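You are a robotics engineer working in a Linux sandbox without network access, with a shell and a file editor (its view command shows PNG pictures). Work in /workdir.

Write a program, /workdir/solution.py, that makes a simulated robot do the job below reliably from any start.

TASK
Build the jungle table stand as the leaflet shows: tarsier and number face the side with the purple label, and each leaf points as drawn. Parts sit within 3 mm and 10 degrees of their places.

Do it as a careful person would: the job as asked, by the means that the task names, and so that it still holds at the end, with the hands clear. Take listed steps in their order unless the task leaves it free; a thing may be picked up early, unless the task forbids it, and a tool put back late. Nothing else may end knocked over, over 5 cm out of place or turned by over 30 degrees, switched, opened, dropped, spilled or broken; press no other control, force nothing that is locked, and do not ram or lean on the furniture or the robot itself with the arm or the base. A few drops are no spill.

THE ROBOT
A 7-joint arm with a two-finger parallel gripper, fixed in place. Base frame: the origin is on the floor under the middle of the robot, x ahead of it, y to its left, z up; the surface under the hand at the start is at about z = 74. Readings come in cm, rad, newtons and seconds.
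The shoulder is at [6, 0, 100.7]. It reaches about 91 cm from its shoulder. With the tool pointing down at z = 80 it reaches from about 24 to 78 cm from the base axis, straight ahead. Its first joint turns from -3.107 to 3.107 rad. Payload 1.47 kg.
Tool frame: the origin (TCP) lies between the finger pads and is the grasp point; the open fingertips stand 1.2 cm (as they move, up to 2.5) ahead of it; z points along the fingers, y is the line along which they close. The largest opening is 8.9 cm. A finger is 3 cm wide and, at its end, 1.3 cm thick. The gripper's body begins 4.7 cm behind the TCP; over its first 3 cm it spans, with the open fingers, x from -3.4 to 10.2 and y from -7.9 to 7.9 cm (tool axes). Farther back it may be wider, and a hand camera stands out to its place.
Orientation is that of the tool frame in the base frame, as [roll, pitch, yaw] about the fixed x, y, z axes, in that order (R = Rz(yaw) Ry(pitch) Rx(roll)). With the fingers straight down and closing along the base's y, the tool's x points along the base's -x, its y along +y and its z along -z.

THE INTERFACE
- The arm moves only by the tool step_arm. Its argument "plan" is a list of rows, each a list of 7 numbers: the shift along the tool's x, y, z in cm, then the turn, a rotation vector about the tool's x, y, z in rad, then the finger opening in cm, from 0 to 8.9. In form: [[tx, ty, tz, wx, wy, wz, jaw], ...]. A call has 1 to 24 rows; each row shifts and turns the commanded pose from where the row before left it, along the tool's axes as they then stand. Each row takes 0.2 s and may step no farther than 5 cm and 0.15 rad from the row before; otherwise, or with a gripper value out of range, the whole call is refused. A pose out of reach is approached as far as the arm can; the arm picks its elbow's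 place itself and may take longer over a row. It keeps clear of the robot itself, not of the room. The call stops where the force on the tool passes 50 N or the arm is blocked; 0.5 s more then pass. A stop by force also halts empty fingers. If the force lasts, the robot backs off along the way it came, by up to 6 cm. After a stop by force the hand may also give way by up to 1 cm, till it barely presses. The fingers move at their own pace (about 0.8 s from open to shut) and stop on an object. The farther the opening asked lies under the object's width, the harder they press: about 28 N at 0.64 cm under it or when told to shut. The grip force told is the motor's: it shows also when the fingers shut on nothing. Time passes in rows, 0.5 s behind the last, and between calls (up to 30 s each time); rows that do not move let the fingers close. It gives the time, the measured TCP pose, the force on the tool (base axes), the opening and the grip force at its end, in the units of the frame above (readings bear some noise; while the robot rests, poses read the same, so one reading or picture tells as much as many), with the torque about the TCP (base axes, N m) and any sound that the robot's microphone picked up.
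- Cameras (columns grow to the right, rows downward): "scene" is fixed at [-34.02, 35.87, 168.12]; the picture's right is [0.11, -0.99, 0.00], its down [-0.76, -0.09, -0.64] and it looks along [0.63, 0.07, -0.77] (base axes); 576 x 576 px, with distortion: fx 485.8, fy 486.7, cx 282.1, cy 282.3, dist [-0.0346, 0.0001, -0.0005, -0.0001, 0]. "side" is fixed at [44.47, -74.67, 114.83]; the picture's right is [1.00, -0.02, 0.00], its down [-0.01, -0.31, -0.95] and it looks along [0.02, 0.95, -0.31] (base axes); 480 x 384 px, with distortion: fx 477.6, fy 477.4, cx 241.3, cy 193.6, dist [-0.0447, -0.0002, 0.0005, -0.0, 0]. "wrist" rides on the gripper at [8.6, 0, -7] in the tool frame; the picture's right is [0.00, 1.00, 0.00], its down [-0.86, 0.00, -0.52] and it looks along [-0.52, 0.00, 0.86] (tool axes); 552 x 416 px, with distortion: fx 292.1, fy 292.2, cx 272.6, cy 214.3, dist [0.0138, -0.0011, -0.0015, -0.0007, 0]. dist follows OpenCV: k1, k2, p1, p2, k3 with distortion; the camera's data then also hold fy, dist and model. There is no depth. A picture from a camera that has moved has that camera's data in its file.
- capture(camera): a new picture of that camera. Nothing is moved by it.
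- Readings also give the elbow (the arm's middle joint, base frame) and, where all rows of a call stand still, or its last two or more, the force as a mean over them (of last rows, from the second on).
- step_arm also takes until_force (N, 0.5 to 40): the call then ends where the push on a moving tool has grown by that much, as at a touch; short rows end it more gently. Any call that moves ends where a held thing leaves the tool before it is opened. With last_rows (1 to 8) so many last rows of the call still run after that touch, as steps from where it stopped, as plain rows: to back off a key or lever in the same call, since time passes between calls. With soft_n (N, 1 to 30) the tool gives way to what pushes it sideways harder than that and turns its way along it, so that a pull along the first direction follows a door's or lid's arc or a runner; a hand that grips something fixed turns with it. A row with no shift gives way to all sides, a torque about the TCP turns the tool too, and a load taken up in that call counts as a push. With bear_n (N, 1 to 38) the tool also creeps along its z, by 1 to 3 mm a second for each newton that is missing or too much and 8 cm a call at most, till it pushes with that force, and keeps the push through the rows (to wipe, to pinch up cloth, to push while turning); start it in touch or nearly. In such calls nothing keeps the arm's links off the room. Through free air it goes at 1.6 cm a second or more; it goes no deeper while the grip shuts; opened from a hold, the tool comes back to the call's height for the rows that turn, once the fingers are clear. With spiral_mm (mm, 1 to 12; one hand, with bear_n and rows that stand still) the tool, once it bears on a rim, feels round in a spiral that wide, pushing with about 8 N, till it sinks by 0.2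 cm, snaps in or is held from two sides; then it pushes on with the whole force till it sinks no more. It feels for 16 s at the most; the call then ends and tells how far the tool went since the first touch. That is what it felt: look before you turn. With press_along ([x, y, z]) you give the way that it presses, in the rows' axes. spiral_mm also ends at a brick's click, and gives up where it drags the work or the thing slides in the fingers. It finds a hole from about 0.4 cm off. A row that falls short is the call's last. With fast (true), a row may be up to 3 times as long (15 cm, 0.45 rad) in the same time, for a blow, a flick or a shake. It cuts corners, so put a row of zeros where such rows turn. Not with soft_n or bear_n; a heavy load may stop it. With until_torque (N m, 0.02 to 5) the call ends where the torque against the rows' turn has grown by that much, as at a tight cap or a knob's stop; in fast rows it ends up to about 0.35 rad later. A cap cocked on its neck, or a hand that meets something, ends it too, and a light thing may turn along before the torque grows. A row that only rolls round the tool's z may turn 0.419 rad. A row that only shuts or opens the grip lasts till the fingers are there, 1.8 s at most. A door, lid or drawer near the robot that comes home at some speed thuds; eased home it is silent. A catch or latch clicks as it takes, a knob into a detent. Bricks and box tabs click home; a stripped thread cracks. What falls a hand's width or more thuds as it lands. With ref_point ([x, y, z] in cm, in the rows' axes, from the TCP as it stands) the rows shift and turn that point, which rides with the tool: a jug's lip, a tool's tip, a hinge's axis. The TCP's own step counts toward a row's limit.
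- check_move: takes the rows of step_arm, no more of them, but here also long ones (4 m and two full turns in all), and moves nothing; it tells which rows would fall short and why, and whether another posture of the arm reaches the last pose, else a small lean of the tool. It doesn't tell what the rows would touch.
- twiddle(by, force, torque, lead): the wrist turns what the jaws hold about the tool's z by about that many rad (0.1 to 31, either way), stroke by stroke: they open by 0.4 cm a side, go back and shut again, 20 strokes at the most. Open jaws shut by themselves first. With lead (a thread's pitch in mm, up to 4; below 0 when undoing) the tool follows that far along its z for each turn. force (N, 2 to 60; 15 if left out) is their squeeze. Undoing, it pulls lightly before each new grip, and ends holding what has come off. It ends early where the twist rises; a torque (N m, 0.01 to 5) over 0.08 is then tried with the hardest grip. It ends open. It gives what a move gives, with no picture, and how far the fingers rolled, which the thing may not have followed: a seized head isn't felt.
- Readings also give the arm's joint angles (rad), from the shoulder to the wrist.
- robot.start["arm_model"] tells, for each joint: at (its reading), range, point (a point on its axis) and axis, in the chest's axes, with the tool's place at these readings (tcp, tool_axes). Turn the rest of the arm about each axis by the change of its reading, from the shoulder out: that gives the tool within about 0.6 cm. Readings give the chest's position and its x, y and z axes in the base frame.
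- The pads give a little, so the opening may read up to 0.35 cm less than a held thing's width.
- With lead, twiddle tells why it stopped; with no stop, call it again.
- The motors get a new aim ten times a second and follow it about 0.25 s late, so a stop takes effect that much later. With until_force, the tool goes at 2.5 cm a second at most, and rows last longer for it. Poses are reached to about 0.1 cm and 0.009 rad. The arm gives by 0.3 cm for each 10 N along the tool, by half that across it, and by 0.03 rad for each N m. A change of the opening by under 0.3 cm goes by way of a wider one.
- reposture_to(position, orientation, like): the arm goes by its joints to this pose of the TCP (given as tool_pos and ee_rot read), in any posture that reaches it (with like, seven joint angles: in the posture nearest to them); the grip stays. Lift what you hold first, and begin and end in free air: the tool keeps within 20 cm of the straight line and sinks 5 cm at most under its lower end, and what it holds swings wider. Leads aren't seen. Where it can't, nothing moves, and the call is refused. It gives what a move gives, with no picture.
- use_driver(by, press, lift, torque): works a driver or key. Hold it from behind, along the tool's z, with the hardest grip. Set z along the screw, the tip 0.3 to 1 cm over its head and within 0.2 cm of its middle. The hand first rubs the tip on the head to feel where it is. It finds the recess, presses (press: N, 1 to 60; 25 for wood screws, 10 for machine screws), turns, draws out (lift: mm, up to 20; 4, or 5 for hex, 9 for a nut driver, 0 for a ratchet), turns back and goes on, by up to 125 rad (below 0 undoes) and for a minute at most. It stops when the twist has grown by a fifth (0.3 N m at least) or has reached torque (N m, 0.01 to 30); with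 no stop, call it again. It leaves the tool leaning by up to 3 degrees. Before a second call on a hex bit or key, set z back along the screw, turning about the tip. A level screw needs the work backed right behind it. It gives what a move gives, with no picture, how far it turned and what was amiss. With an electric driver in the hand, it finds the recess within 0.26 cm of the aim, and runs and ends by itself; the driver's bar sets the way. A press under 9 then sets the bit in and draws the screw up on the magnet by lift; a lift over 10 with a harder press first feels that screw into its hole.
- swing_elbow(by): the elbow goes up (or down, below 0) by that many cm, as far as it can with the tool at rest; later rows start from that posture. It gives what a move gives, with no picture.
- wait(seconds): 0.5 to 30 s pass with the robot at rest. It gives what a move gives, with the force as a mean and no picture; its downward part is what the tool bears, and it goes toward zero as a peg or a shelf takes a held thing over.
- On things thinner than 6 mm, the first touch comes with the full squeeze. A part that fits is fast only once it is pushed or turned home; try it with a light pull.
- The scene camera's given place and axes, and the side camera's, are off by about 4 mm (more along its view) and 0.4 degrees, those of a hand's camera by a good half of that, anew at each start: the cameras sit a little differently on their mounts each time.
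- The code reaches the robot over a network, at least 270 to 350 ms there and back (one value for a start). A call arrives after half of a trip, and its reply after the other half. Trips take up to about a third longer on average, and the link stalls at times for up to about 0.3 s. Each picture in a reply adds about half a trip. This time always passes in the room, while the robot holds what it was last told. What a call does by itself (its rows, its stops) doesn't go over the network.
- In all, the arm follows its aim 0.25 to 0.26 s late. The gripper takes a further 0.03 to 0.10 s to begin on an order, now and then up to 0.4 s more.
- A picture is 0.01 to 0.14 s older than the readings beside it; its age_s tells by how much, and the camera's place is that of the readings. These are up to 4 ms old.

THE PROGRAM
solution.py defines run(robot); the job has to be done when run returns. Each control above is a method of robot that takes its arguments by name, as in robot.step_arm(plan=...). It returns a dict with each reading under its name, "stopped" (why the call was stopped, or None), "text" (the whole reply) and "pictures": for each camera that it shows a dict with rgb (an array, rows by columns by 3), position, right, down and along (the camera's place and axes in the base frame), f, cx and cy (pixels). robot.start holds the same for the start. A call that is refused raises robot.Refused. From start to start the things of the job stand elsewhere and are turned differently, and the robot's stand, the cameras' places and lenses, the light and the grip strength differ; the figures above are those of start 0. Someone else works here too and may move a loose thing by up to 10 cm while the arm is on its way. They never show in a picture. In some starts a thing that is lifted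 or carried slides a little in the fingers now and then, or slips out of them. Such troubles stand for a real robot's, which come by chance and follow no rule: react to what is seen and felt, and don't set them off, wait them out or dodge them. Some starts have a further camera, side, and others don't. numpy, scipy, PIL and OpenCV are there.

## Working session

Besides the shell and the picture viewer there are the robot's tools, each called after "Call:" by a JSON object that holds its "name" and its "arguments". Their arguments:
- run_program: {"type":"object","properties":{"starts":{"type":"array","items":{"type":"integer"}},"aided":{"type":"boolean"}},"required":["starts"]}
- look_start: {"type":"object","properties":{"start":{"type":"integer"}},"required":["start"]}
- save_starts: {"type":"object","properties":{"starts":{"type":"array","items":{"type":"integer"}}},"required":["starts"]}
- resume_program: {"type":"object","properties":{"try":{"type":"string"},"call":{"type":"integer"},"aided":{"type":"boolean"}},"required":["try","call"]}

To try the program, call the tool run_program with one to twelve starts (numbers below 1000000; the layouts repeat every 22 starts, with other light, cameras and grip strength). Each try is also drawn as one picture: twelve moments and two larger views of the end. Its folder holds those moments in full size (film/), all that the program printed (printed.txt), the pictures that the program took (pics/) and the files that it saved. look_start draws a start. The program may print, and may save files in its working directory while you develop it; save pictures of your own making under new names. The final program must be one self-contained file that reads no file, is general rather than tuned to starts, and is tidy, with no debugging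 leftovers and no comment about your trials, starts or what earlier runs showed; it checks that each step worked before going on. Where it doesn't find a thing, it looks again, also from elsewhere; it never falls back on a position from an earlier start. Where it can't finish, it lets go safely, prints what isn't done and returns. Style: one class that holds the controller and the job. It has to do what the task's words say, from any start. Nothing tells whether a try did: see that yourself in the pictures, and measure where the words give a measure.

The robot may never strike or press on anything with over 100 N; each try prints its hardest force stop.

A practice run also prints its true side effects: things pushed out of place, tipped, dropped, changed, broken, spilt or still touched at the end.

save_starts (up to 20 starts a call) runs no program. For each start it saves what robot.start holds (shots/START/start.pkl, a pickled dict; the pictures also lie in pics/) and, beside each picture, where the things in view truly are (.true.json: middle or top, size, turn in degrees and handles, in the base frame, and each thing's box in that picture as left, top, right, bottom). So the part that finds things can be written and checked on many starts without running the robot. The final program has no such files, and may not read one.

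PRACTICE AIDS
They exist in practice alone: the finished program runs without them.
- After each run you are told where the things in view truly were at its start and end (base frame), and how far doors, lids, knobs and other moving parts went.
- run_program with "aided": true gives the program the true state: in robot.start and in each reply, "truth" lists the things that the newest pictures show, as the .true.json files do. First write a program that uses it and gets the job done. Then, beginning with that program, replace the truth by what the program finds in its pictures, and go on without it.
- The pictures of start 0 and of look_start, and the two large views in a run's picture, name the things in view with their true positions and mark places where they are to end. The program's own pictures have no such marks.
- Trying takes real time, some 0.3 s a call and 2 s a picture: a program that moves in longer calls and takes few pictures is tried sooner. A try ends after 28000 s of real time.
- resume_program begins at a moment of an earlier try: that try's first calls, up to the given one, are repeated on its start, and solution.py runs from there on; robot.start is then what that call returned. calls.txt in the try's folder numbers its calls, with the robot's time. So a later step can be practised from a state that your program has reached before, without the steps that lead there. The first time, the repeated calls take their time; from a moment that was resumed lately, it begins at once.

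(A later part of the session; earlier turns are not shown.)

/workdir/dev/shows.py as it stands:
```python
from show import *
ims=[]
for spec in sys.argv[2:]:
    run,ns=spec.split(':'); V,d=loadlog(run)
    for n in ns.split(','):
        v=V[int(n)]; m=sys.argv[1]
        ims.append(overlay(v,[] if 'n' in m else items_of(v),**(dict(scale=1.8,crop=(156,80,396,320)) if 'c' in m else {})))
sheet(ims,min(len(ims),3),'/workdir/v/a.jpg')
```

Call:
{"name": "run_program", "arguments": {"starts": [242,243,244,245,246,247,248,249,250,251], "aided": true}}

```text
start 242: the program ran to its end; ended at 2725 s after 1110 calls; force stops 0; side effects: none; picture: runs/036_start242/film.png
truly, at the start (base frame, cm): marble plinth middle [43.5, 24.2, 75.8], turned -152.0 degrees; bamboo cane middle [39.6, 39.2, 77.9], turned 154.0 degrees; bamboo cane middle [31.8, 63.6, 78.4], turned -45.0 degrees; bamboo cane middle [61.1, 54.6, 77.9], turned 102.0 degrees; bamboo cane middle [26.7, 28.3, 77.9], turned 130.0 degrees; bamboo cane middle [43.2, 46.8, 77.9], turned 39.0 degrees; bamboo leaf middle [11.4, 45.6, 75.3], turned 84.0 degrees; bamboo leaf middle [19.3, 54.2, 75.9], turned -45.0 degrees; bamboo leaf middle [17.3, 72.9, 74.6], turned 123.0 degrees; leaf crown middle [20.4, 41.3, 77.6], turned 20.0 degrees; number sign middle [53.7, 47.0, 77.8], turned -1.0 degrees; tree stump middle [66.4, 6.6, 76.4], turned 41.0 degrees; tarsier body middle [59.1, 16.3, 77.3], turned 56.0 degrees; tarsier head middle [74.8, 12.0, 76.9], turned -139.0 degrees; tarsier ear middle [65.4, 45.4, 75.5], turned 101.0 degrees; tarsier ear middle [72.8, 6.3, 76.0], turned -159.0 degrees
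truly, at the end (base frame, cm): marble plinth middle [43.5, 24.2, 75.8], turned -152.0 degrees; bamboo cane middle [51.5, 26.3, 80.1], turned 119.0 degrees; bamboo cane middle [37.4, 18.7, 86.5], turned -62.0 degrees; bamboo cane middle [51.5, 26.2, 86.5], turned -61.0 degrees; bamboo cane middle [37.4, 18.7, 80.1], turned -151.0 degrees; bamboo cane middle [51.5, 26.2, 92.9], turned 28.0 degrees; bamboo leaf middle [54.4, 27.8, 82.8], turned 29.0 degrees; bamboo leaf middle [34.6, 17.1, 82.8], turned -151.0 degrees; bamboo leaf middle [53.1, 23.4, 89.2], turned -61.0 degrees; leaf crown middle [51.5, 26.3, 97.3], turned 29.0 degrees; number sign middle [37.4, 18.7, 91.6], turned -151.0 degrees; tree stump middle [44.1, 23.2, 78.1], turned 118.0 degrees; tarsier body middle [44.3, 22.8, 81.4], turned -152.0 degrees; tarsier head middle [44.0, 23.3, 85.2], turned -153.0 degrees; tarsier ear middle [42.7, 22.6, 88.3], turned -152.0 degrees; tarsier ear middle [45.3, 23.9, 88.3], turned -152.0 degrees
stump: the fingers did not close on the stump as they should
stump: the stump was dropped for practice
left ear: the ear was dropped for practice
left ear: the ear has left the fingers
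right ear: the ear was dropped for practice
low left cane: the cane was dropped for practice
left leaf: the leaf was dropped for practice
right leaf: the leaf was dropped for practice
middle left cane: the cane was dropped for practice
middle left cane: the fingers did not close on the cane as they should
middle left cane: the cane has left the fingers
back leaf: the leaf was dropped for practice
sign: the sign was dropped for practice
crown: the crown was dropped for practice
The stand is built.
END 17 2725.0 273 cpu 550 wall 3970

start 243: the program ran to its end; ended at 3354 s after 1263 calls; force stops 3, the hardest at 50 N; side effects: none; picture: runs/036_start243/film.png
truly, at the start (base frame, cm): marble plinth middle [40.6, -4.5, 75.8], turned -3.0 degrees; bamboo cane middle [60.5, 37.4, 77.9], turned -93.0 degrees; bamboo cane middle [65.1, -5.9, 77.9], turned 87.0 degrees; bamboo cane middle [54.8, 39.5, 77.9], turned 5.0 degrees; bamboo cane middle [52.2, -20.0, 77.9], turned 137.0 degrees; bamboo cane middle [49.8, -15.0, 77.9], turned -68.0 degrees; bamboo leaf middle [51.2, 24.2, 76.0], turned -117.0 degrees; bamboo leaf middle [42.0, 24.7, 75.9], turned -90.0 degrees; bamboo leaf middle [34.0, 24.7, 75.9], turned -90.0 degrees; leaf crown middle [48.5, 9.0, 77.6], turned -154.0 degrees; number sign middle [69.4, -24.9, 77.8], turned -32.0 degrees; tree stump middle [51.1, -35.0, 76.4], turned 159.0 degrees; tarsier body middle [69.5, -48.0, 76.8], turned -87.0 degrees; tarsier head middle [59.4, -18.6, 76.4], turned -14.0 degrees; tarsier ear middle [71.2, -13.8, 75.5], turned -116.0 degrees; tarsier ear middle [45.6, -19.5, 75.5], turned -5.0 degrees
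truly, at the end (base frame, cm): marble plinth middle [40.6, -4.5, 75.8], turned -3.0 degrees; bamboo cane middle [48.6, -2.9, 86.5], turned -92.0 degrees; bamboo cane middle [48.6, -2.9, 80.1], turned 88.0 degrees; bamboo cane middle [32.6, -2.2, 86.5], turned 178.0 degrees; bamboo cane middle [32.7, -2.2, 80.1], turned 88.0 degrees; bamboo cane middle [32.7, -2.2, 92.9], turned -2.0 degrees; bamboo leaf middle [32.8, 1.0, 89.2], turned 88.0 degrees; bamboo leaf middle [29.4, -2.1, 82.8], turned 178.0 degrees; bamboo leaf middle [51.9, -3.1, 82.8], turned -2.0 degrees; leaf crown middle [32.7, -2.2, 97.3], turned 178.0 degrees; number sign middle [48.6, -2.9, 91.6], turned -3.0 degrees; tree stump middle [40.6, -3.3, 78.1], turned 177.0 degrees; tarsier body middle [40.6, -2.8, 81.4], turned -3.0 degrees; tarsier head middle [40.5, -3.3, 85.2], turned -2.0 degrees; tarsier ear middle [42.0, -3.3, 88.3], turned -3.0 degrees; tarsier ear middle [39.1, -3.2, 88.3], turned -2.0 degrees
body: the body was dropped for practice
head: the head was dropped for practice
left ear: the ear has left the fingers
right ear: the ear was dropped for practice
low left cane: the cane was dropped for practice
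low right cane: the cane was dropped for practice
left leaf: the leaf was dropped for practice
left leaf: the fingers met something beside the leaf
left leaf: the leaf has left the fingers
left leaf: the fingers did not close on the leaf as they should
left leaf: the fingers met something beside the leaf
right leaf: the leaf was dropped for practice
middle left cane: the cane was dropped for practice
back leaf: the leaf has left the fingers
back leaf: the leaf was dropped for practice
sign: the sign has left the fingers
The stand is built.
END 17 3353.8 319 cpu 759 wall 5064

start 244: the program ran to its end; ended at 3369 s after 1358 calls; force stops 0; side effects: none; picture: runs/036_start244/film.png
truly, at the start (base frame, cm): marble plinth middle [48.2, 2.1, 75.8], turned -101.0 degrees; bamboo cane middle [52.7, 22.9, 78.4], turned -2.0 degrees; bamboo cane middle [50.2, 27.9, 78.4], turned -154.0 degrees; bamboo cane middle [60.0, 9.8, 77.9], turned -133.0 degrees; bamboo cane middle [61.1, 1.6, 77.9], turned -132.0 degrees; bamboo cane middle [39.6, 27.9, 78.4], turned 33.0 degrees; bamboo leaf middle [65.2, 48.9, 74.6], turned -77.0 degrees; bamboo leaf middle [46.9, 39.0, 75.7], turned -176.0 degrees; bamboo leaf middle [34.2, 37.1, 75.4], turned -44.0 degrees; leaf crown middle [61.3, 25.1, 77.6], turned -123.0 degrees; number sign middle [41.1, -36.2, 78.3], turned -157.0 degrees; tree stump middle [40.5, -49.3, 75.9], turned 168.0 degrees; tarsier body middle [67.2, -10.7, 76.8], turned -142.0 degrees; tarsier head middle [76.3, -9.7, 76.4], turned 160.0 degrees; tarsier ear middle [34.0, -4.4, 75.5], turned 83.0 degrees; tarsier ear middle [65.9, -49.2, 75.5], turned -79.0 degrees
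truly, at the end (base frame, cm): marble plinth middle [48.2, 2.1, 75.8], turned -101.0 degrees; bamboo cane middle [51.7, 9.5, 86.5], turned -101.0 degrees; bamboo cane middle [48.6, -6.2, 86.5], turned 169.0 degrees; bamboo cane middle [48.7, -6.2, 80.1], turned 79.0 degrees; bamboo cane middle [51.7, 9.5, 80.1], turned -11.0 degrees; bamboo cane middle [51.8, 9.5, 92.9], turned -11.0 degrees; bamboo leaf middle [54.9, 8.9, 89.2], turned -11.0 degrees; bamboo leaf middle [48.1, -9.4, 82.8], turned -101.0 degrees; bamboo leaf middle [52.3, 12.7, 82.8], turned 79.0 degrees; leaf crown middle [51.7, 9.5, 97.3], turned -101.0 degrees; number sign middle [48.7, -6.2, 91.6], turned -101.0 degrees; tree stump middle [49.4, 1.8, 78.1], turned 169.0 degrees; tarsier body middle [49.9, 1.7, 81.4], turned -100.0 degrees; tarsier head middle [49.3, 1.8, 85.2], turned -100.0 degrees; tarsier ear middle [49.1, 0.3, 88.3], turned -101.0 degrees; tarsier ear middle [49.6, 3.2, 88.3], turned -100.0 degrees
left flower: the flower was dropped for practice
right flower: the flower was dropped for practice
left ear: the ear was dropped for practice
left ear: the fingers did not close on the ear as they should
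left ear: the fingers did not close on the ear as they should
right ear: the ear was dropped for practice
left leaf: the leaf has left the fingers
left leaf: the leaf was dropped for practice
right leaf: the leaf has left the fingers
right leaf: the leaf has left the fingers
right leaf: the leaf was dropped for practice
back leaf: the leaf was dropped for practice
top left cane: the cane was dropped for practice
sign: the sign was dropped for practice
The stand is built.
END 17 3369.0 315 cpu 621 wall 4872

start 245: the program ran to its end; ended at 2847 s after 879 calls; force stops 0; side effects: none; picture: runs/036_start245/film.png
truly, at the start (base frame, cm): marble plinth middle [42.0, -3.1, 75.8], turned -11.0 degrees; bamboo cane middle [63.2, 46.0, 77.9], turned -171.0 degrees; bamboo cane middle [52.9, 25.2, 78.4], turned -167.0 degrees; bamboo cane middle [60.8, -0.7, 77.9], turned 59.0 degrees; bamboo cane middle [75.6, 0.5, 77.9], turned 127.0 degrees; bamboo cane middle [41.8, 20.5, 78.4], turned -7.0 degrees; bamboo leaf middle [52.3, 38.2, 75.5], turned 156.0 degrees; bamboo leaf middle [50.2, 19.4, 75.9], turned -177.0 degrees; bamboo leaf middle [32.3, 26.5, 75.3], turned -118.0 degrees; leaf crown middle [34.6, 15.0, 77.1], turned -43.0 degrees; number sign middle [64.7, -27.4, 77.8], turned 115.0 degrees; tree stump middle [50.1, -15.7, 76.4], turned -8.0 degrees; tarsier body middle [66.6, -9.0, 76.8], turned 38.0 degrees; tarsier head middle [45.7, -33.5, 76.9], turned 82.0 degrees; tarsier ear middle [28.2, -43.8, 74.9], turned -94.0 degrees; tarsier ear middle [27.5, -35.6, 75.5], turned -178.0 degrees
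truly, at the end (base frame, cm): marble plinth middle [41.9, -3.1, 75.8], turned -12.0 degrees; bamboo cane middle [63.2, 46.0, 77.9], turned -171.0 degrees; bamboo cane middle [52.9, 25.2, 78.4], turned -167.0 degrees; bamboo cane middle [34.4, 0.5, 80.1], turned 168.0 degrees; bamboo cane middle [75.6, 0.5, 77.9], turned 127.0 degrees; bamboo cane middle [50.1, -2.7, 80.1], turned -11.0 degrees; bamboo leaf middle [52.3, 38.2, 75.5], turned 156.0 degrees; bamboo leaf middle [37.0, -45.6, 74.6], turned 94.0 degrees; bamboo leaf middle [36.2, 4.0, 76.0], turned 106.0 degrees; leaf crown middle [34.6, 15.0, 77.1], turned -43.0 degrees; number sign middle [64.7, -27.4, 77.8], turned 115.0 degrees; tree stump middle [42.1, -1.9, 78.1], turned -12.0 degrees; tarsier body middle [42.2, -1.4, 81.4], turned -12.0 degrees; tarsier head middle [42.1, -1.9, 85.2], turned -12.0 degrees; tarsier ear middle [40.8, -1.6, 88.3], turned -12.0 degrees; tarsier ear middle [43.5, -2.2, 88.3], turned -12.0 degrees
left flower: the flower was dropped for practice
left flower: the fingers met something beside the flower
left flower: the fingers met something beside the flower
left flower: the fingers met something beside the flower
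right flower: the flower was dropped for practice
body: the body was dropped for practice
head: the head was dropped for practice
right ear: the ear was dropped for practice
right ear: the ear has left the fingers
left leaf: the leaf has left the fingers
left leaf: the leaf was dropped for practice
left leaf: the leaf cannot be got at where it is
left leaf: the leaf cannot be got at where it is
left leaf: the leaf cannot be got at where it is
left leaf: the leaf cannot be got at where it is
left leaf: the leaf cannot be got at where it is
left leaf: the leaf cannot be got at where it is
left leaf: the leaf cannot be got at where it is
left leaf: the leaf cannot be got at where it is
left leaf: the leaf cannot be got at where it is
left leaf: the leaf cannot be got at where it is
left leaf: the leaf cannot be got at where it is
left leaf: the leaf cannot be got at where it is
left leaf: the leaf cannot be got at where it is
left leaf: the leaf cannot be got at where it is
left leaf: the leaf cannot be got at where it is
left leaf: the leaf cannot be got at where it is
left leaf: the leaf cannot be got at where it is
left leaf: the leaf cannot be got at where it is
left leaf: the leaf cannot be got at where it is
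left leaf: the leaf cannot be got at where it is
left leaf: the leaf cannot be got at where it is
left leaf: the leaf cannot be got at where it is
left leaf: the leaf cannot be got at where it is
left leaf: the leaf cannot be got at where it is
left leaf: the leaf cannot be got at where it is
left leaf: the leaf cannot be got at where it is
Not done: left leaf, right leaf, middle left cane, top right cane, back leaf, top left cane, sign, crown
END 9 2846.9 241 cpu 1149 wall 4619

start 246: the program ran to its end; ended at 4380 s after 1369 calls; force stops 0; side effects: none; picture: runs/036_start246/film.png
truly, at the start (base frame, cm): marble plinth middle [46.4, -2.1, 75.8], turned -88.0 degrees; bamboo cane middle [42.8, 35.0, 78.4], turned -8.0 degrees; bamboo cane middle [62.7, 48.3, 77.9], turned -49.0 degrees; bamboo cane middle [39.2, 22.7, 78.4], turned -135.0 degrees; bamboo cane middle [48.8, 35.3, 78.4], turned -96.0 degrees; bamboo cane middle [26.6, 14.3, 77.9], turned -25.0 degrees; bamboo leaf middle [47.2, 22.9, 75.1], turned -144.0 degrees; bamboo leaf middle [59.0, 3.8, 74.6], turned -84.0 degrees; bamboo leaf middle [34.0, 29.7, 75.9], turned -90.0 degrees; leaf crown middle [32.7, 5.9, 77.1], turned 84.0 degrees; number sign middle [42.2, -35.1, 78.3], turned -91.0 degrees; tree stump middle [70.7, -21.2, 75.9], turned 80.0 degrees; tarsier body middle [34.0, -8.6, 76.8], turned 19.0 degrees; tarsier head middle [58.8, -7.0, 76.4], turned 141.0 degrees; tarsier ear middle [36.8, -14.9, 75.5], turned 154.0 degrees; tarsier ear middle [50.0, -25.6, 76.0], turned -30.0 degrees
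truly, at the end (base frame, cm): marble plinth middle [46.4, -2.1, 75.8], turned -88.0 degrees; bamboo cane middle [48.6, -10.1, 80.1], turned -178.0 degrees; bamboo cane middle [62.7, 48.3, 77.9], turned -49.0 degrees; bamboo cane middle [48.2, 5.9, 80.1], turned -88.0 degrees; bamboo cane middle [48.8, 35.3, 78.4], turned -97.0 degrees; bamboo cane middle [31.0, -52.1, 77.9], turned -76.0 degrees; bamboo leaf middle [48.1, 9.2, 82.7], turned 92.0 degrees; bamboo leaf middle [48.1, -51.4, 74.6], turned -76.0 degrees; bamboo leaf middle [53.9, -2.7, 74.6], turned -84.0 degrees; leaf crown middle [32.7, 5.9, 77.1], turned 84.0 degrees; number sign middle [42.2, -35.1, 78.3], turned -91.0 degrees; tree stump middle [47.6, -2.1, 78.1], turned 92.0 degrees; tarsier body middle [48.1, -2.1, 81.4], turned -88.0 degrees; tarsier head middle [47.6, -2.1, 85.2], turned -88.0 degrees; tarsier ear middle [47.6, -0.6, 88.3], turned -88.0 degrees; tarsier ear middle [47.7, -3.5, 88.3], turned -88.0 degrees
left flower: the flower was dropped for practice
left flower: the flower has left the fingers
right flower: the flower was dropped for practice
right flower: the fingers did not close on the flower as they should
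body: the body has left the fingers
left ear: the ear was dropped for practice
left ear: the ear cannot be gripped where it is
left ear: the ear cannot be gripped where it is
left ear: the ear cannot be gripped where it is
left ear: the ear cannot be gripped where it is
left ear: the ear cannot be gripped where it is
left ear: the ear cannot be gripped where it is
left ear: the ear cannot be gripped where it is
left ear: the ear cannot be gripped where it is
left ear: the ear cannot be gripped where it is
left ear: the ear cannot be gripped where it is
left ear: the ear cannot be gripped where it is
left ear: the ear cannot be gripped where it is
left ear: the ear cannot be gripped where it is
left ear: the ear cannot be gripped where it is
left ear: the ear cannot be gripped where it is
left ear: the ear cannot be gripped where it is
left ear: the ear cannot be gripped where it is
left ear: the ear cannot be gripped where it is
left ear: the ear cannot be gripped where it is
left ear: the ear cannot be gripped where it is
left ear: the ear cannot be gripped where it is
left ear: the ear cannot be gripped where it is
left ear: the ear cannot be gripped where it is
low left cane: the cane was dropped for practice
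low left cane: the fingers did not close on the cane as they should
left leaf: the leaf was dropped for practice
right leaf: the leaf was dropped for practice
Not done: right leaf, middle left cane, top right cane, back leaf, top left cane, sign, crown
END 10 4380.2 349 cpu 1871 wall 6733

start 247: the program ran to its end; ended at 2559 s after 1006 calls; force stops 0; side effects: none; picture: runs/036_start247/film.png
truly, at the start (base frame, cm): marble plinth middle [38.5, 33.6, 75.8], turned -45.0 degrees; bamboo cane middle [14.3, 54.4, 78.4], turned -179.0 degrees; bamboo cane middle [21.4, 65.7, 78.4], turned 168.0 degrees; bamboo cane middle [53.4, 34.0, 77.9], turned 8.0 degrees; bamboo cane middle [46.3, 49.0, 77.9], turned -83.0 degrees; bamboo cane middle [-1.2, 46.9, 77.9], turned 108.0 degrees; bamboo leaf middle [30.0, 55.0, 75.1], turned -57.0 degrees; bamboo leaf middle [13.5, 74.1, 74.6], turned 56.0 degrees; bamboo leaf middle [6.6, 48.6, 75.9], turned -45.0 degrees; leaf crown middle [20.2, 47.9, 77.6], turned 57.0 degrees; number sign middle [60.0, 3.4, 78.3], turned -76.0 degrees; tree stump middle [33.0, 17.6, 75.9], turned -74.0 degrees; tarsier body middle [82.8, 8.7, 76.8], turned 63.0 degrees; tarsier head middle [70.1, 18.7, 76.9], turned -17.0 degrees; tarsier ear middle [56.4, 22.0, 76.0], turned 127.0 degrees; tarsier ear middle [42.3, 42.4, 75.5], turned 170.0 degrees
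truly, at the end (base frame, cm): marble plinth middle [38.5, 33.6, 75.8], turned -45.0 degrees; bamboo cane middle [34.4, 40.7, 86.5], turned 135.0 degrees; bamboo cane middle [45.6, 29.4, 86.5], turned 134.0 degrees; bamboo cane middle [34.3, 40.7, 80.1], turned 135.0 degrees; bamboo cane middle [45.6, 29.4, 80.1], turned -135.0 degrees; bamboo cane middle [34.3, 40.7, 92.9], turned 45.0 degrees; bamboo leaf middle [32.0, 43.0, 82.8], turned 135.0 degrees; bamboo leaf middle [47.8, 26.9, 82.8], turned -48.0 degrees; bamboo leaf middle [36.7, 43.0, 89.2], turned 45.0 degrees; leaf crown middle [34.4, 40.7, 97.3], turned 45.0 degrees; number sign middle [45.7, 29.4, 91.6], turned -46.0 degrees; tree stump middle [39.4, 34.4, 78.1], turned -45.0 degrees; tarsier body middle [39.7, 34.8, 81.4], turned -45.0 degrees; tarsier head middle [39.3, 34.4, 85.2], turned -47.0 degrees; tarsier ear middle [38.4, 35.5, 88.3], turned -46.0 degrees; tarsier ear middle [40.3, 33.4, 88.3], turned -45.0 degrees
stump: the stump was dropped for practice
left flower: the flower was dropped for practice
right flower: the flower was dropped for practice
head: the head was dropped for practice
right ear: the ear was dropped for practice
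left leaf: the leaf was dropped for practice
right leaf: the leaf was dropped for practice
back leaf: the leaf was dropped for practice
The stand is built.
END 17 2559.0 240 cpu 491 wall 3689

start 248: the program ran to its end; ended at 3080 s after 1061 calls; force stops 0; side effects: none; picture: runs/036_start248/film.png
truly, at the start (base frame, cm): marble plinth middle [38.9, 36.3, 75.8], turned -55.0 degrees; bamboo cane middle [12.2, 61.9, 78.4], turned 97.0 degrees; bamboo cane middle [40.5, 53.6, 77.9], turned -152.0 degrees; bamboo cane middle [24.4, 26.7, 77.9], turned -33.0 degrees; bamboo cane middle [51.3, 39.7, 77.9], turned -159.0 degrees; bamboo cane middle [19.4, 60.0, 78.4], turned -87.0 degrees; bamboo leaf middle [13.1, 71.2, 75.0], turned -60.0 degrees; bamboo leaf middle [12.2, 54.2, 75.9], turned -45.0 degrees; bamboo leaf middle [6.6, 48.6, 75.9], turned -45.0 degrees; leaf crown middle [22.5, 45.3, 77.6], turned -131.0 degrees; number sign middle [77.8, 26.3, 77.8], turned 78.0 degrees; tree stump middle [78.1, -2.8, 75.9], turned 154.0 degrees; tarsier body middle [61.6, 7.5, 77.3], turned -36.0 degrees; tarsier head middle [69.7, 45.2, 76.4], turned 32.0 degrees; tarsier ear middle [58.4, 54.6, 75.5], turned -167.0 degrees; tarsier ear middle [60.5, 22.1, 76.0], turned 176.0 degrees
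truly, at the end (base frame, cm): marble plinth middle [38.9, 36.3, 75.8], turned -55.0 degrees; bamboo cane middle [33.4, 43.1, 77.5], turned 38.0 degrees; bamboo cane middle [45.1, 30.9, 80.1], turned 125.0 degrees; bamboo cane middle [36.0, 44.1, 86.5], turned -55.0 degrees; bamboo cane middle [35.9, 44.0, 80.1], turned -55.0 degrees; bamboo cane middle [45.1, 30.9, 86.5], turned -145.0 degrees; bamboo leaf middle [34.1, 46.7, 82.8], turned 125.0 degrees; bamboo leaf middle [47.0, 28.3, 82.8], turned -55.0 degrees; bamboo leaf middle [38.7, 46.0, 89.1], turned 35.0 degrees; leaf crown middle [22.5, 45.3, 77.6], turned -131.0 degrees; number sign middle [77.8, 26.3, 77.8], turned 78.0 degrees; tree stump middle [39.9, 37.0, 78.1], turned -145.0 degrees; tarsier body middle [40.3, 37.4, 81.4], turned -56.0 degrees; tarsier head middle [39.8, 37.1, 85.2], turned -56.0 degrees; tarsier ear middle [39.1, 38.3, 88.3], turned -56.0 degrees; tarsier ear middle [40.7, 35.9, 88.3], turned -55.0 degrees
stump: the stump was dropped for practice
right flower: the flower was dropped for practice
body: the body was dropped for practice
head: the head was dropped for practice
left ear: the ear was dropped for practice
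left ear: the ear has left the fingers
left leaf: the leaf was dropped for practice
right leaf: the leaf was dropped for practice
back leaf: the fingers met something beside the leaf
back leaf: the leaf was dropped for practice
top left cane: the cane was dropped for practice
top left cane: the cane cannot be got at where it is
top left cane: the cane cannot be got at where it is
top left cane: the cane cannot be got at where it is
top left cane: the cane cannot be got at where it is
top left cane: the cane cannot be got at where it is
top left cane: the cane cannot be got at where it is
top left cane: the cane cannot be got at where it is
top left cane: the cane cannot be got at where it is
top left cane: the cane cannot be got at where it is
top left cane: the cane cannot be got at where it is
top left cane: the cane cannot be got at where it is
top left cane: the cane cannot be got at where it is
top left cane: the cane cannot be got at where it is
top left cane: the cane cannot be got at where it is
top left cane: the cane cannot be got at where it is
top left cane: the cane cannot be got at where it is
top left cane: the cane cannot be got at where it is
top left cane: the cane cannot be got at where it is
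top left cane: the cane cannot be got at where it is
top left cane: the cane cannot be got at where it is
top left cane: the cane cannot be got at where it is
top left cane: the cane cannot be got at where it is
top left cane: the cane cannot be got at where it is
top left cane: the cane cannot be got at where it is
top left cane: the cane cannot be got at where it is
top left cane: the cane cannot be got at where it is
top left cane: the cane cannot be got at where it is
top left cane: the cane cannot be got at where it is
top left cane: the cane cannot be got at where it is
Not done: top left cane, sign, crown
END 14 3080.2 271 cpu 760 wall 4344

start 249: the program ran to its end; ended at 2318 s after 932 calls; force stops 0; side effects: none; picture: runs/036_start249/film.png
truly, at the start (base frame, cm): marble plinth middle [45.8, -9.3, 75.8], turned -90.0 degrees; bamboo cane middle [31.3, 16.5, 78.4], turned -76.0 degrees; bamboo cane middle [56.7, -10.9, 77.9], turned 132.0 degrees; bamboo cane middle [53.2, 15.0, 78.4], turned -144.0 degrees; bamboo cane middle [62.1, 0.3, 77.9], turned 11.0 degrees; bamboo cane middle [33.5, 25.8, 78.4], turned 77.0 degrees; bamboo leaf middle [44.4, 10.3, 75.3], turned -99.0 degrees; bamboo leaf middle [48.2, 27.7, 75.5], turned 84.0 degrees; bamboo leaf middle [60.2, 39.7, 74.6], turned 20.0 degrees; leaf crown middle [32.4, -19.1, 77.1], turned 101.0 degrees; number sign middle [55.4, -41.5, 78.3], turned -164.0 degrees; tree stump middle [56.5, -19.5, 75.9], turned -68.0 degrees; tarsier body middle [47.8, -42.6, 77.3], turned -172.0 degrees; tarsier head middle [71.4, -39.9, 76.4], turned 120.0 degrees; tarsier ear middle [51.5, -29.8, 76.0], turned -11.0 degrees; tarsier ear middle [59.3, -4.1, 75.5], turned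 -137.0 degrees
truly, at the end (base frame, cm): marble plinth middle [45.8, -9.3, 75.8], turned -90.0 degrees; bamboo cane middle [47.8, -17.3, 86.5], turned -90.0 degrees; bamboo cane middle [47.8, -17.3, 80.1], turned -180.0 degrees; bamboo cane middle [47.9, -1.3, 86.5], turned 180.0 degrees; bamboo cane middle [47.9, -1.3, 80.1], turned 90.0 degrees; bamboo cane middle [47.9, -1.3, 92.9], turned 0.0 degrees; bamboo leaf middle [47.9, -20.6, 82.8], turned -90.0 degrees; bamboo leaf middle [47.9, 1.9, 82.8], turned 90.0 degrees; bamboo leaf middle [51.2, -1.3, 89.2], turned 0.0 degrees; leaf crown middle [47.9, -1.3, 97.3], turned 90.0 degrees; number sign middle [47.8, -17.3, 91.6], turned 91.0 degrees; tree stump middle [47.0, -9.3, 78.1], turned -90.0 degrees; tarsier body middle [47.5, -9.3, 81.4], turned -91.0 degrees; tarsier head middle [47.0, -9.3, 85.2], turned -91.0 degrees; tarsier ear middle [47.0, -10.7, 88.3], turned -91.0 degrees; tarsier ear middle [47.1, -7.8, 88.3], turned -90.0 degrees
stump: the fingers did not close on the stump as they should
left flower: the flower was dropped for practice
head: the head was dropped for practice
left ear: the ear was dropped for practice
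right ear: the ear was dropped for practice
low left cane: the cane was dropped for practice
low right cane: the cane was dropped for practice
left leaf: the leaf was dropped for practice
right leaf: the leaf was dropped for practice
right leaf: the leaf has left the fingers
back leaf: the leaf was dropped for practice
sign: the sign was dropped for practice
crown: the crown was dropped for practice
The stand is built.
END 17 2317.8 239 cpu 370 wall 3011

start 250: the program ran to its end; ended at 2684 s after 1070 calls; force stops 0; side effects: none; picture: runs/036_start250/film.png
truly, at the start (base frame, cm): marble plinth middle [45.8, 38.6, 75.8], turned -143.0 degrees; bamboo cane middle [13.3, 80.2, 77.9], turned 148.0 degrees; bamboo cane middle [24.5, 46.0, 78.4], turned 178.0 degrees; bamboo cane middle [38.6, 48.2, 77.9], turned -105.0 degrees; bamboo cane middle [23.8, 54.4, 78.4], turned -45.0 degrees; bamboo cane middle [27.3, 18.8, 77.9], turned -69.0 degrees; bamboo leaf middle [17.9, 59.9, 75.9], turned -45.0 degrees; bamboo leaf middle [12.2, 54.2, 75.9], turned -45.0 degrees; bamboo leaf middle [6.6, 48.6, 75.9], turned -45.0 degrees; leaf crown middle [12.0, 38.7, 77.6], turned 96.0 degrees; number sign middle [64.1, 50.2, 77.8], turned -162.0 degrees; tree stump middle [29.8, 28.8, 75.9], turned -96.0 degrees; tarsier body middle [69.3, 29.6, 76.8], turned 78.0 degrees; tarsier head middle [54.0, 12.8, 76.9], turned 60.0 degrees; tarsier ear middle [47.5, 3.6, 76.0], turned -173.0 degrees; tarsier ear middle [46.3, 24.8, 75.5], turned -35.0 degrees
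truly, at the end (base frame, cm): marble plinth middle [45.8, 38.6, 75.8], turned -143.0 degrees; bamboo cane middle [53.4, 41.7, 92.9], turned 37.0 degrees; bamboo cane middle [40.5, 32.2, 80.1], turned -143.0 degrees; bamboo cane middle [53.3, 41.7, 80.1], turned -143.0 degrees; bamboo cane middle [40.5, 32.1, 86.5], turned 37.0 degrees; bamboo cane middle [53.4, 41.7, 86.5], turned -53.0 degrees; bamboo leaf middle [55.3, 39.1, 89.2], turned -53.0 degrees; bamboo leaf middle [56.0, 43.7, 82.8], turned 37.0 degrees; bamboo leaf middle [37.9, 30.2, 82.8], turned -143.0 degrees; leaf crown middle [53.4, 41.7, 97.3], turned 126.0 degrees; number sign middle [40.6, 32.1, 91.6], turned -143.0 degrees; tree stump middle [46.4, 37.6, 78.1], turned 127.0 degrees; tarsier body middle [46.7, 37.2, 81.4], turned -143.0 degrees; tarsier head middle [46.4, 37.7, 85.2], turned -144.0 degrees; tarsier ear middle [47.5, 38.5, 88.3], turned -143.0 degrees; tarsier ear middle [45.2, 36.7, 88.3], turned -144.0 degrees
stump: the stump was dropped for practice
right flower: the flower was dropped for practice
right flower: the flower has left the fingers
right flower: the flower has left the fingers
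head: the head was dropped for practice
left ear: the ear was dropped for practice
left leaf: the leaf was dropped for practice
left leaf: the fingers met something beside the leaf
right leaf: the leaf was dropped for practice
right leaf: the leaf has left the fingers
top right cane: the cane was dropped for practice
back leaf: the leaf was dropped for practice
back leaf: the fingers met something beside the leaf
The stand is built.
END 17 2683.6 259 cpu 544 wall 3929

start 251: the program ran to its end; ended at 2900 s after 1087 calls; force stops 0; side effects: none; picture: runs/036_start251/film.png
truly, at the start (base frame, cm): marble plinth middle [44.3, 32.2, 75.8], turned -45.0 degrees; bamboo cane middle [33.1, 44.6, 78.4], turned 122.0 degrees; bamboo cane middle [24.2, 80.1, 77.9], turned -9.0 degrees; bamboo cane middle [44.7, 46.2, 77.9], turned 114.0 degrees; bamboo cane middle [32.3, 30.7, 77.9], turned 119.0 degrees; bamboo cane middle [60.1, 45.6, 77.9], turned 93.0 degrees; bamboo leaf middle [39.9, 55.4, 75.7], turned -16.0 degrees; bamboo leaf middle [24.8, 60.3, 75.9], turned -83.0 degrees; bamboo leaf middle [16.0, 70.3, 74.6], turned 147.0 degrees; leaf crown middle [17.5, 43.7, 77.6], turned -51.0 degrees; number sign middle [72.3, 10.5, 78.3], turned 32.0 degrees; tree stump middle [38.7, 21.1, 75.9], turned 179.0 degrees; tarsier body middle [68.9, 50.2, 76.8], turned -32.0 degrees; tarsier head middle [82.1, 35.3, 76.4], turned 101.0 degrees; tarsier ear middle [64.2, 41.9, 75.5], turned 92.0 degrees; tarsier ear middle [56.0, 10.2, 76.0], turned 125.0 degrees
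truly, at the end (base frame, cm): marble plinth middle [44.3, 32.2, 75.8], turned -45.0 degrees; bamboo cane middle [51.4, 28.0, 80.1], turned 45.0 degrees; bamboo cane middle [40.1, 39.3, 92.9], turned 134.0 degrees; bamboo cane middle [40.1, 39.3, 86.5], turned 134.0 degrees; bamboo cane middle [40.1, 39.3, 80.1], turned 135.0 degrees; bamboo cane middle [51.4, 28.0, 86.5], turned 135.0 degrees; bamboo leaf middle [42.5, 41.6, 89.2], turned 44.0 degrees; bamboo leaf middle [37.8, 41.7, 82.8], turned 135.0 degrees; bamboo leaf middle [53.7, 25.7, 82.8], turned -45.0 degrees; leaf crown middle [40.1, 39.3, 97.3], turned -136.0 degrees; number sign middle [51.4, 27.9, 91.6], turned -45.0 degrees; tree stump middle [45.2, 33.1, 78.1], turned -136.0 degrees; tarsier body middle [45.6, 33.4, 81.4], turned -46.0 degrees; tarsier head middle [45.2, 33.0, 85.2], turned -46.0 degrees; tarsier ear middle [46.3, 32.0, 88.3], turned -46.0 degrees; tarsier ear middle [44.2, 34.1, 88.3], turned -46.0 degrees
body: the body has left the fingers
body: the body was dropped for practice
head: the head was dropped for practice
left ear: the ear was dropped for practice
right ear: the ear was dropped for practice
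low right cane: the cane was dropped for practice
left leaf: the leaf was dropped for practice
right leaf: the leaf was dropped for practice
back leaf: the leaf was dropped for practice
top left cane: the cane was dropped for practice
sign: the sign was dropped for practice
sign: the sign has left the fingers
crown: the crown was dropped for practice
The stand is built.
END 17 2900.0 272 cpu 499 wall 4108
```

```bash
cd /workdir; F='route\|  seat\|mount\|load\|\] gap'; grep -n "STOP" runs/036_start243/trace.txt | grep -v "changed by as much\|left the tool" | cut -c1-200; echo; grep -v "$F" runs/036_start243/trace.txt | awk '/DROP leaf/{f=1} f' | cut -c1-175 | head -64
```

```text
271:[1604s p163] STOP stopped in row 7: the force on the tool passed its limit at 50 N (the  [-0.1 -0.4  1.1] [36.45, 5.3, 77.63]
280:[1667s p167] STOP stopped in row 6: the force on the tool passed its limit at 50 N (the  [-0.8 -0.4  4.3] [36.23, 5.55, 77.64]
296:[1780s p173] STOP stopped in row 9: the force on the tool passed its limit at 50 N (the  [-0.3  0.   0.4] [39.23, 5.72, 77.64]

[1424s p148] DROP leaf 0 [32.64  3.02 87.31]
[1424s p148] !! left leaf the leaf was dropped for practice
[1436s p151] inspected False m0.66
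[1436s p151] ===== left leaf call 571
[1449s p153] new leaf 0.88 [35.27  4.92 74.52] tilt 22
[1466s p155] measured leaf 0.88 [35.3   4.93 74.52] yaw 167 tilt 22 loose 8 clutter 948
[1466s p155] aside leaf inf 0
[1466s p155] grip w2.91 cost 22.02 [ 0.4  -0.9   2.69] pitch 27 q [ 0.2  -0.54  0.1   2.83  0.07  0.85 -1.01]
[1491s p156] STOP stopped in row 11: the force on the tool changed by as much as was ask [ 0.2 -0.3  0.2] [34.29, 5.27, 77.59]
[1491s p156] !! left leaf the fingers met something beside the leaf
[1492s p156] ===== left leaf call 586
[1508s p158] measured leaf 0.90 [35.27  4.92 74.51] yaw 167 tilt 22 loose 8 clutter 1083
[1508s p158] aside leaf inf 0
[1508s p158] grip w2.93 cost 22.93 [ 0.06 -1.28  2.61] pitch 56 q [ 0.13 -0.49  0.13  2.8   0.09  0.84 -0.54]
[1533s p159] STOP stopped in row 10: the force on the tool changed by as much as was ask [0.5 0.4 1. ] [34.63, 5.56, 77.6]
[1537s p159] STOP stopped in row 6: the held thing left the tool; the commanded pose is  [-0.1 -0.2 -0.6] [34.57, 5.55, 80.08]
[1537s p159] !! left leaf the leaf has left the fingers
[1538s p159] ===== left leaf call 599
[1550s p161] new leaf 0.89 [35.78  3.81 74.49] tilt 21
[1561s p163] measured leaf 0.84 [35.8   3.79 74.52] yaw 173 tilt 22 loose 8 clutter 566
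[1561s p163] aside leaf inf 0
[1561s p163] drag leaf
[1601s p163] STOP stopped in row 20: the force on the tool changed by as much as was ask [ 0.4 -0.4  2.3] [35.58, 5.09, 77.62]
[1604s p163] STOP stopped in row 7: the force on the tool passed its limit at 50 N (the  [-0.1 -0.4  1.1] [36.45, 5.3, 77.63]
[1605s p163] dragged [3.94 0.69 0.  ] [36.41  5.2  84.12]
[1605s p163] ===== left leaf call 614
[1628s p167] measured leaf 0.84 [36.05  3.92 74.52] yaw 173 tilt 22 loose 8 clutter 567
[1628s p167] measured leaf 0.84 [36.05  3.92 74.52] yaw 173 tilt 22 loose 8 clutter 567
[1628s p167] aside leaf inf 0
[1628s p167] drag leaf
[1666s p167] STOP stopped in row 20: the force on the tool changed by as much as was ask [ 0.3 -0.1  0.2] [35.94, 5.23, 77.62]
[1667s p167] STOP stopped in row 6: the force on the tool passed its limit at 50 N (the  [-0.8 -0.4  4.3] [36.23, 5.55, 77.64]
[1669s p167] dragged [2.97 2.68 0.  ] [36.17  5.5  84.23]
[1669s p167] ===== left leaf call 629
[1694s p171] measured leaf 0.82 [36.12  4.14 74.47] yaw 174 tilt 21 loose 8 clutter 454
[1694s p171] measured leaf 0.82 [36.12  4.14 74.47] yaw 174 tilt 21 loose 8 clutter 454
[1694s p171] aside leaf inf 0
[1694s p171] drag leaf
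[1734s p171] STOP stopped in row 20: the force on the tool changed by as much as was ask [-0.2 -0.8  0.8] [36.04, 5.43, 77.63]
[1740s p171] dragged [3.91 0.86 0.  ] [39.89  6.2  84.05]
[1740s p171] ===== left leaf call 646
[1749s p173] measured leaf 0.87 [37.65  4.27 74.45] yaw 170 tilt 21 loose 8 clutter 523
[1749s p173] aside leaf inf 0
[1749s p173] drag leaf
[1777s p173] STOP stopped in row 20: the force on the tool changed by as much as was ask [ 0.9 -0.4  0.5] [37.52, 5.56, 77.63]
[1780s p173] STOP stopped in row 9: the force on the tool passed its limit at 50 N (the  [-0.3  0.   0.4] [39.23, 5.72, 77.64]
[1781s p173] dragged [3.98 0.38 0.  ] [39.19  5.73 84.19]
[1781s p173] ===== left leaf call 657
[1813s p177] measured leaf 0.87 [38.04  4.16 74.49] yaw 173 tilt 22 loose 8 clutter 510
[1813s p177] measured leaf 0.87 [38.04  4.16 74.49] yaw 173 tilt 22 loose 8 clutter 510
[1813s p177] aside leaf inf 0
[1813s p177] drag leaf
[1844s p177] STOP stopped in row 20: the force on the tool changed by as much as was ask [0.1 0.1 0.6] [37.91, 5.42, 77.6]
[1849s p177] dragged [3.88 0.97 0.  ] [41.74  6.4  84.13]
[1849s p177] ===== left leaf call 675
[1858s p179] measured leaf 0.86 [39.92  4.52 74.48] yaw 173 tilt 21 loose 8 clutter 508
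[1858s p179] aside leaf inf 0
[1885s p181] measured crown 0.80 [48.44  9.03 74.53] yaw 27 tilt 0 loose 8 clutter 742
[1885s p181] aside crown inf 1
[1885s p181] grip w3.70 cost 0.15 [0.   0.   6.21] pitch 0 q [ 0.27  0.02 -0.03  2.32 -0.01  0.8  -1.54]
[1910s p182] set down [ 63. -13.  74.] tilt 0
[1915s p183] held [ 0.04 -0.05 -0.03] [ 0.  -0.  -0.3] m0.57 | [ 0.05 -0.06 -0.02] [ 0.  -0.1 -0.3] m0.57 gap 3.61
[1919s p183] STOP stopped in row 9: the force on the tool changed by as much as was aske [ 0.3  0.5 -0.2] [62.95, -12.94, 80.23]
[1922s p183] ===== left leaf call 697
```

```bash
cd /workdir; F='route\|  seat\|mount\|load\|\] gap'; grep -v "$F" runs/036_start245/trace.txt | awk '/DROP leaf/{f=1} f' | cut -c1-150 | head -12; grep -v "$F" runs/036_start246/trace.txt | awk '/DROP ear/{f=1} f' | cut -c1-150 | head -12;  grep -v "$F" runs/036_start246/trace.txt | grep -B12 -A6 "grip.*" | awk '/cannot be gripped/{l=NR} {a[NR]=$0} END{for(i=l;i<l+8;i++)print a[i]}' | cut -c1-150; grep -v "$F" runs/036_start246/trace.txt | tail -22 | cut -c1-150; grep -v "$F" runs/036_start248/trace.txt | tail -6 | cut -c1-150
```

```text
[1914s p184] DROP leaf 0 [37.82  3.65 90.47]
[1914s p184] !! left leaf the leaf was dropped for practice
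[1933s p187] inspected False m0.72
[1933s p187] ===== left leaf call 743
[1946s p189] new leaf 0.85 [37.36  1.04 77.67] tilt 167
[1955s p191] measured leaf 0.88 [37.41  1.01 77.63] yaw 149 tilt 167 loose 8 clutter 0
[1955s p191] aside leaf inf 0
[1955s p191] drag leaf
[1955s p191] !! left leaf the leaf cannot be got at where it is
[1979s p191] ===== left leaf call 752
[1987s p193] measured leaf 0.87 [37.4   1.01 77.64] yaw 152 tilt 167 loose 8 clutter 0
[1987s p193] aside leaf inf 0
[1101s p105] DROP ear 0 [47.61 -4.72 90.3 ]
[1101s p105] !! left ear the ear was dropped for practice
[1128s p108] inspected False m0.64
[1128s p108] ===== left ear call 427
[1145s p110] new ear 0.56 [47.63 -6.27 76.19] tilt 0
[1167s p112] front 0.40 2 
[1167s p112] measured ear 0.57 [47.61 -6.27 76.23] yaw -110 tilt 2 loose 12 clutter 14
[1167s p112] aside ear inf 0
[1167s p112] !! left ear the ear cannot be gripped where it is
[1199s p112] ===== left ear call 440
[1212s p114] front 0.41 2 
[1212s p114] measured ear 0.58 [47.58 -6.3  76.17] yaw -111 tilt 2 loose 12 clutter 12
[2150s p156] !! left ear the ear cannot be gripped where it is
[2183s p156] ===== left ear call 591
[2195s p158] front 0.36 2 
[2195s p158] measured ear 0.57 [47.61 -6.24 76.13] yaw -111 tilt 0 loose 12 clutter 3
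[2195s p158] aside ear inf 0
[2195s p158] grip w1.42 cost 14.51 [1.38 0.82 4.46] pitch 10 q [-0.57  0.04  0.43  2.11 -0.02  1.    0.02]
[2241s p159] set down [ 61.01 -14.98  74.  ] tilt 0
[2248s p160] held [-0.06  0.14 -0.02] [-0.4 -0.2  0.9] m0.38 | [0.08 0.22 0.24] [-2.9  5.  -0. ] m0.39 gap 1.43
[4247s p337] ===== right leaf call 1322
[4271s p341] measured leaf 0.86 [53.36  0.97 75.4 ] yaw 109 tilt 170 loose 7 clutter 58
[4271s p341] measured leaf 0.86 [53.36  0.97 75.4 ] yaw 109 tilt 170 loose 7 clutter 58
[4271s p341] aside leaf inf 0
[4271s p341] drag leaf
[4286s p341] STOP stopped in row 18: the force on the tool changed by as much as was ask [ 0.9 -0.3  0.5] [55.37, 0.02, 78.01]
[4291s p341] dragged [ 3.95 -0.62  0.  ] [59.37 -0.57 83.12]
[4291s p341] ===== right leaf call 1337
[4311s p345] measured leaf 0.71 [53.53  0.99 75.38] yaw 67 tilt 170 loose 7 clutter 15
[4311s p345] measured leaf 0.71 [53.53  0.99 75.38] yaw 67 tilt 170 loose 7 clutter 15
[4311s p345] aside leaf inf 0
[4311s p345] drag leaf
[4328s p345] STOP stopped in row 19: the force on the tool changed by as much as was ask [-0.5  0.1  1. ] [55.67, 0.11, 77.99]
[4333s p345] dragged [3.84 1.11 0.  ] [59.53  1.2  83.17]
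[4333s p345] ===== right leaf call 1352
[4356s p349] measured leaf 0.89 [53.59  0.91 75.4 ] yaw 110 tilt 170 loose 7 clutter 69
[4356s p349] measured leaf 0.89 [53.59  0.91 75.4 ] yaw 110 tilt 170 loose 7 clutter 69
[4356s p349] aside leaf inf 0
[4356s p349] drag leaf
[4373s p349] STOP stopped in row 18: the force on the tool changed by as much as was ask [0.  0.4 0.7] [55.59, 0.03, 78.01]
[4378s p349] dragged [ 3.99 -0.31  0.  ] [59.44 -0.35 83.02]
[4380s p349] END 10 cpu 1871 wall 6733 {'reposture_to': 3, 'step_arm': 2660, 'capture': 453, 'swing_elbow': 148}
[3039s p269] ===== top left cane call 1053
[3057s p271] measured cane 0.90 [30.96 46.05 77.44] yaw -14 tilt 89 loose 3 clutter 537
[3057s p271] aside cane inf 0
[3057s p271] drag cane
[3057s p271] !! top left cane the cane cannot be got at where it is
[3080s p271] END 14 cpu 760 wall 4344 {'reposture_to': 3, 'step_arm': 2044, 'capture': 381, 'swing_elbow': 43}
```

```bash
cd /workdir/dev; OMP_NUM_THREADS=1 python3 shows.py n 036_start243:163 036_start245:191 036_start246:112,345,349 036_start248:271; grep "measured leaf" ../runs/036_start246/trace.txt | tail -48 | cut -c1-80 | awk 'NR%3==0'
```

```text
[3309s p261] measured leaf 0.91 [53.63  1.02 75.74] yaw -56 tilt 139 loose 7 clu
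[3354s p265] measured leaf 0.91 [53.63  1.08 75.77] yaw -53 tilt 142 loose 7 clu
[3451s p273] measured leaf 0.92 [53.39  1.   75.39] yaw 108 tilt 170 loose 7 clu
[3500s p277] measured leaf 0.88 [53.89  0.87 75.45] yaw 69 tilt 170 loose 7 clut
[3596s p285] measured leaf 0.86 [53.52  0.87 75.42] yaw 111 tilt 170 loose 7 clu
[3641s p289] measured leaf 0.90 [53.59  0.78 75.35] yaw 59 tilt 170 loose 7 clut
[3738s p297] measured leaf 0.90 [53.53  0.78 75.4 ] yaw 65 tilt 170 loose 7 clut
[3788s p301] measured leaf 0.85 [54.02  0.64 75.44] yaw 104 tilt 170 loose 7 clu
[3881s p309] measured leaf 0.76 [53.9   0.65 75.42] yaw 107 tilt 170 loose 7 clu
[3935s p313] measured leaf 0.80 [53.99  0.69 75.37] yaw 57 tilt 170 loose 7 clut
[4027s p321] measured leaf 0.83 [54.07  0.78 75.4 ] yaw 57 tilt 170 loose 7 clut
[4077s p325] measured leaf 0.85 [53.87  1.01 75.41] yaw 107 tilt 170 loose 7 clu
[4177s p333] measured leaf 0.86 [53.57  1.   75.42] yaw 77 tilt 170 loose 7 clut
[4223s p337] measured leaf 0.88 [53.58  1.   75.41] yaw 59 tilt 170 loose 7 clut
[4311s p345] measured leaf 0.71 [53.53  0.99 75.38] yaw 67 tilt 170 loose 7 clut
[4356s p349] measured leaf 0.89 [53.59  0.91 75.4 ] yaw 110 tilt 170 loose 7 clu
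```

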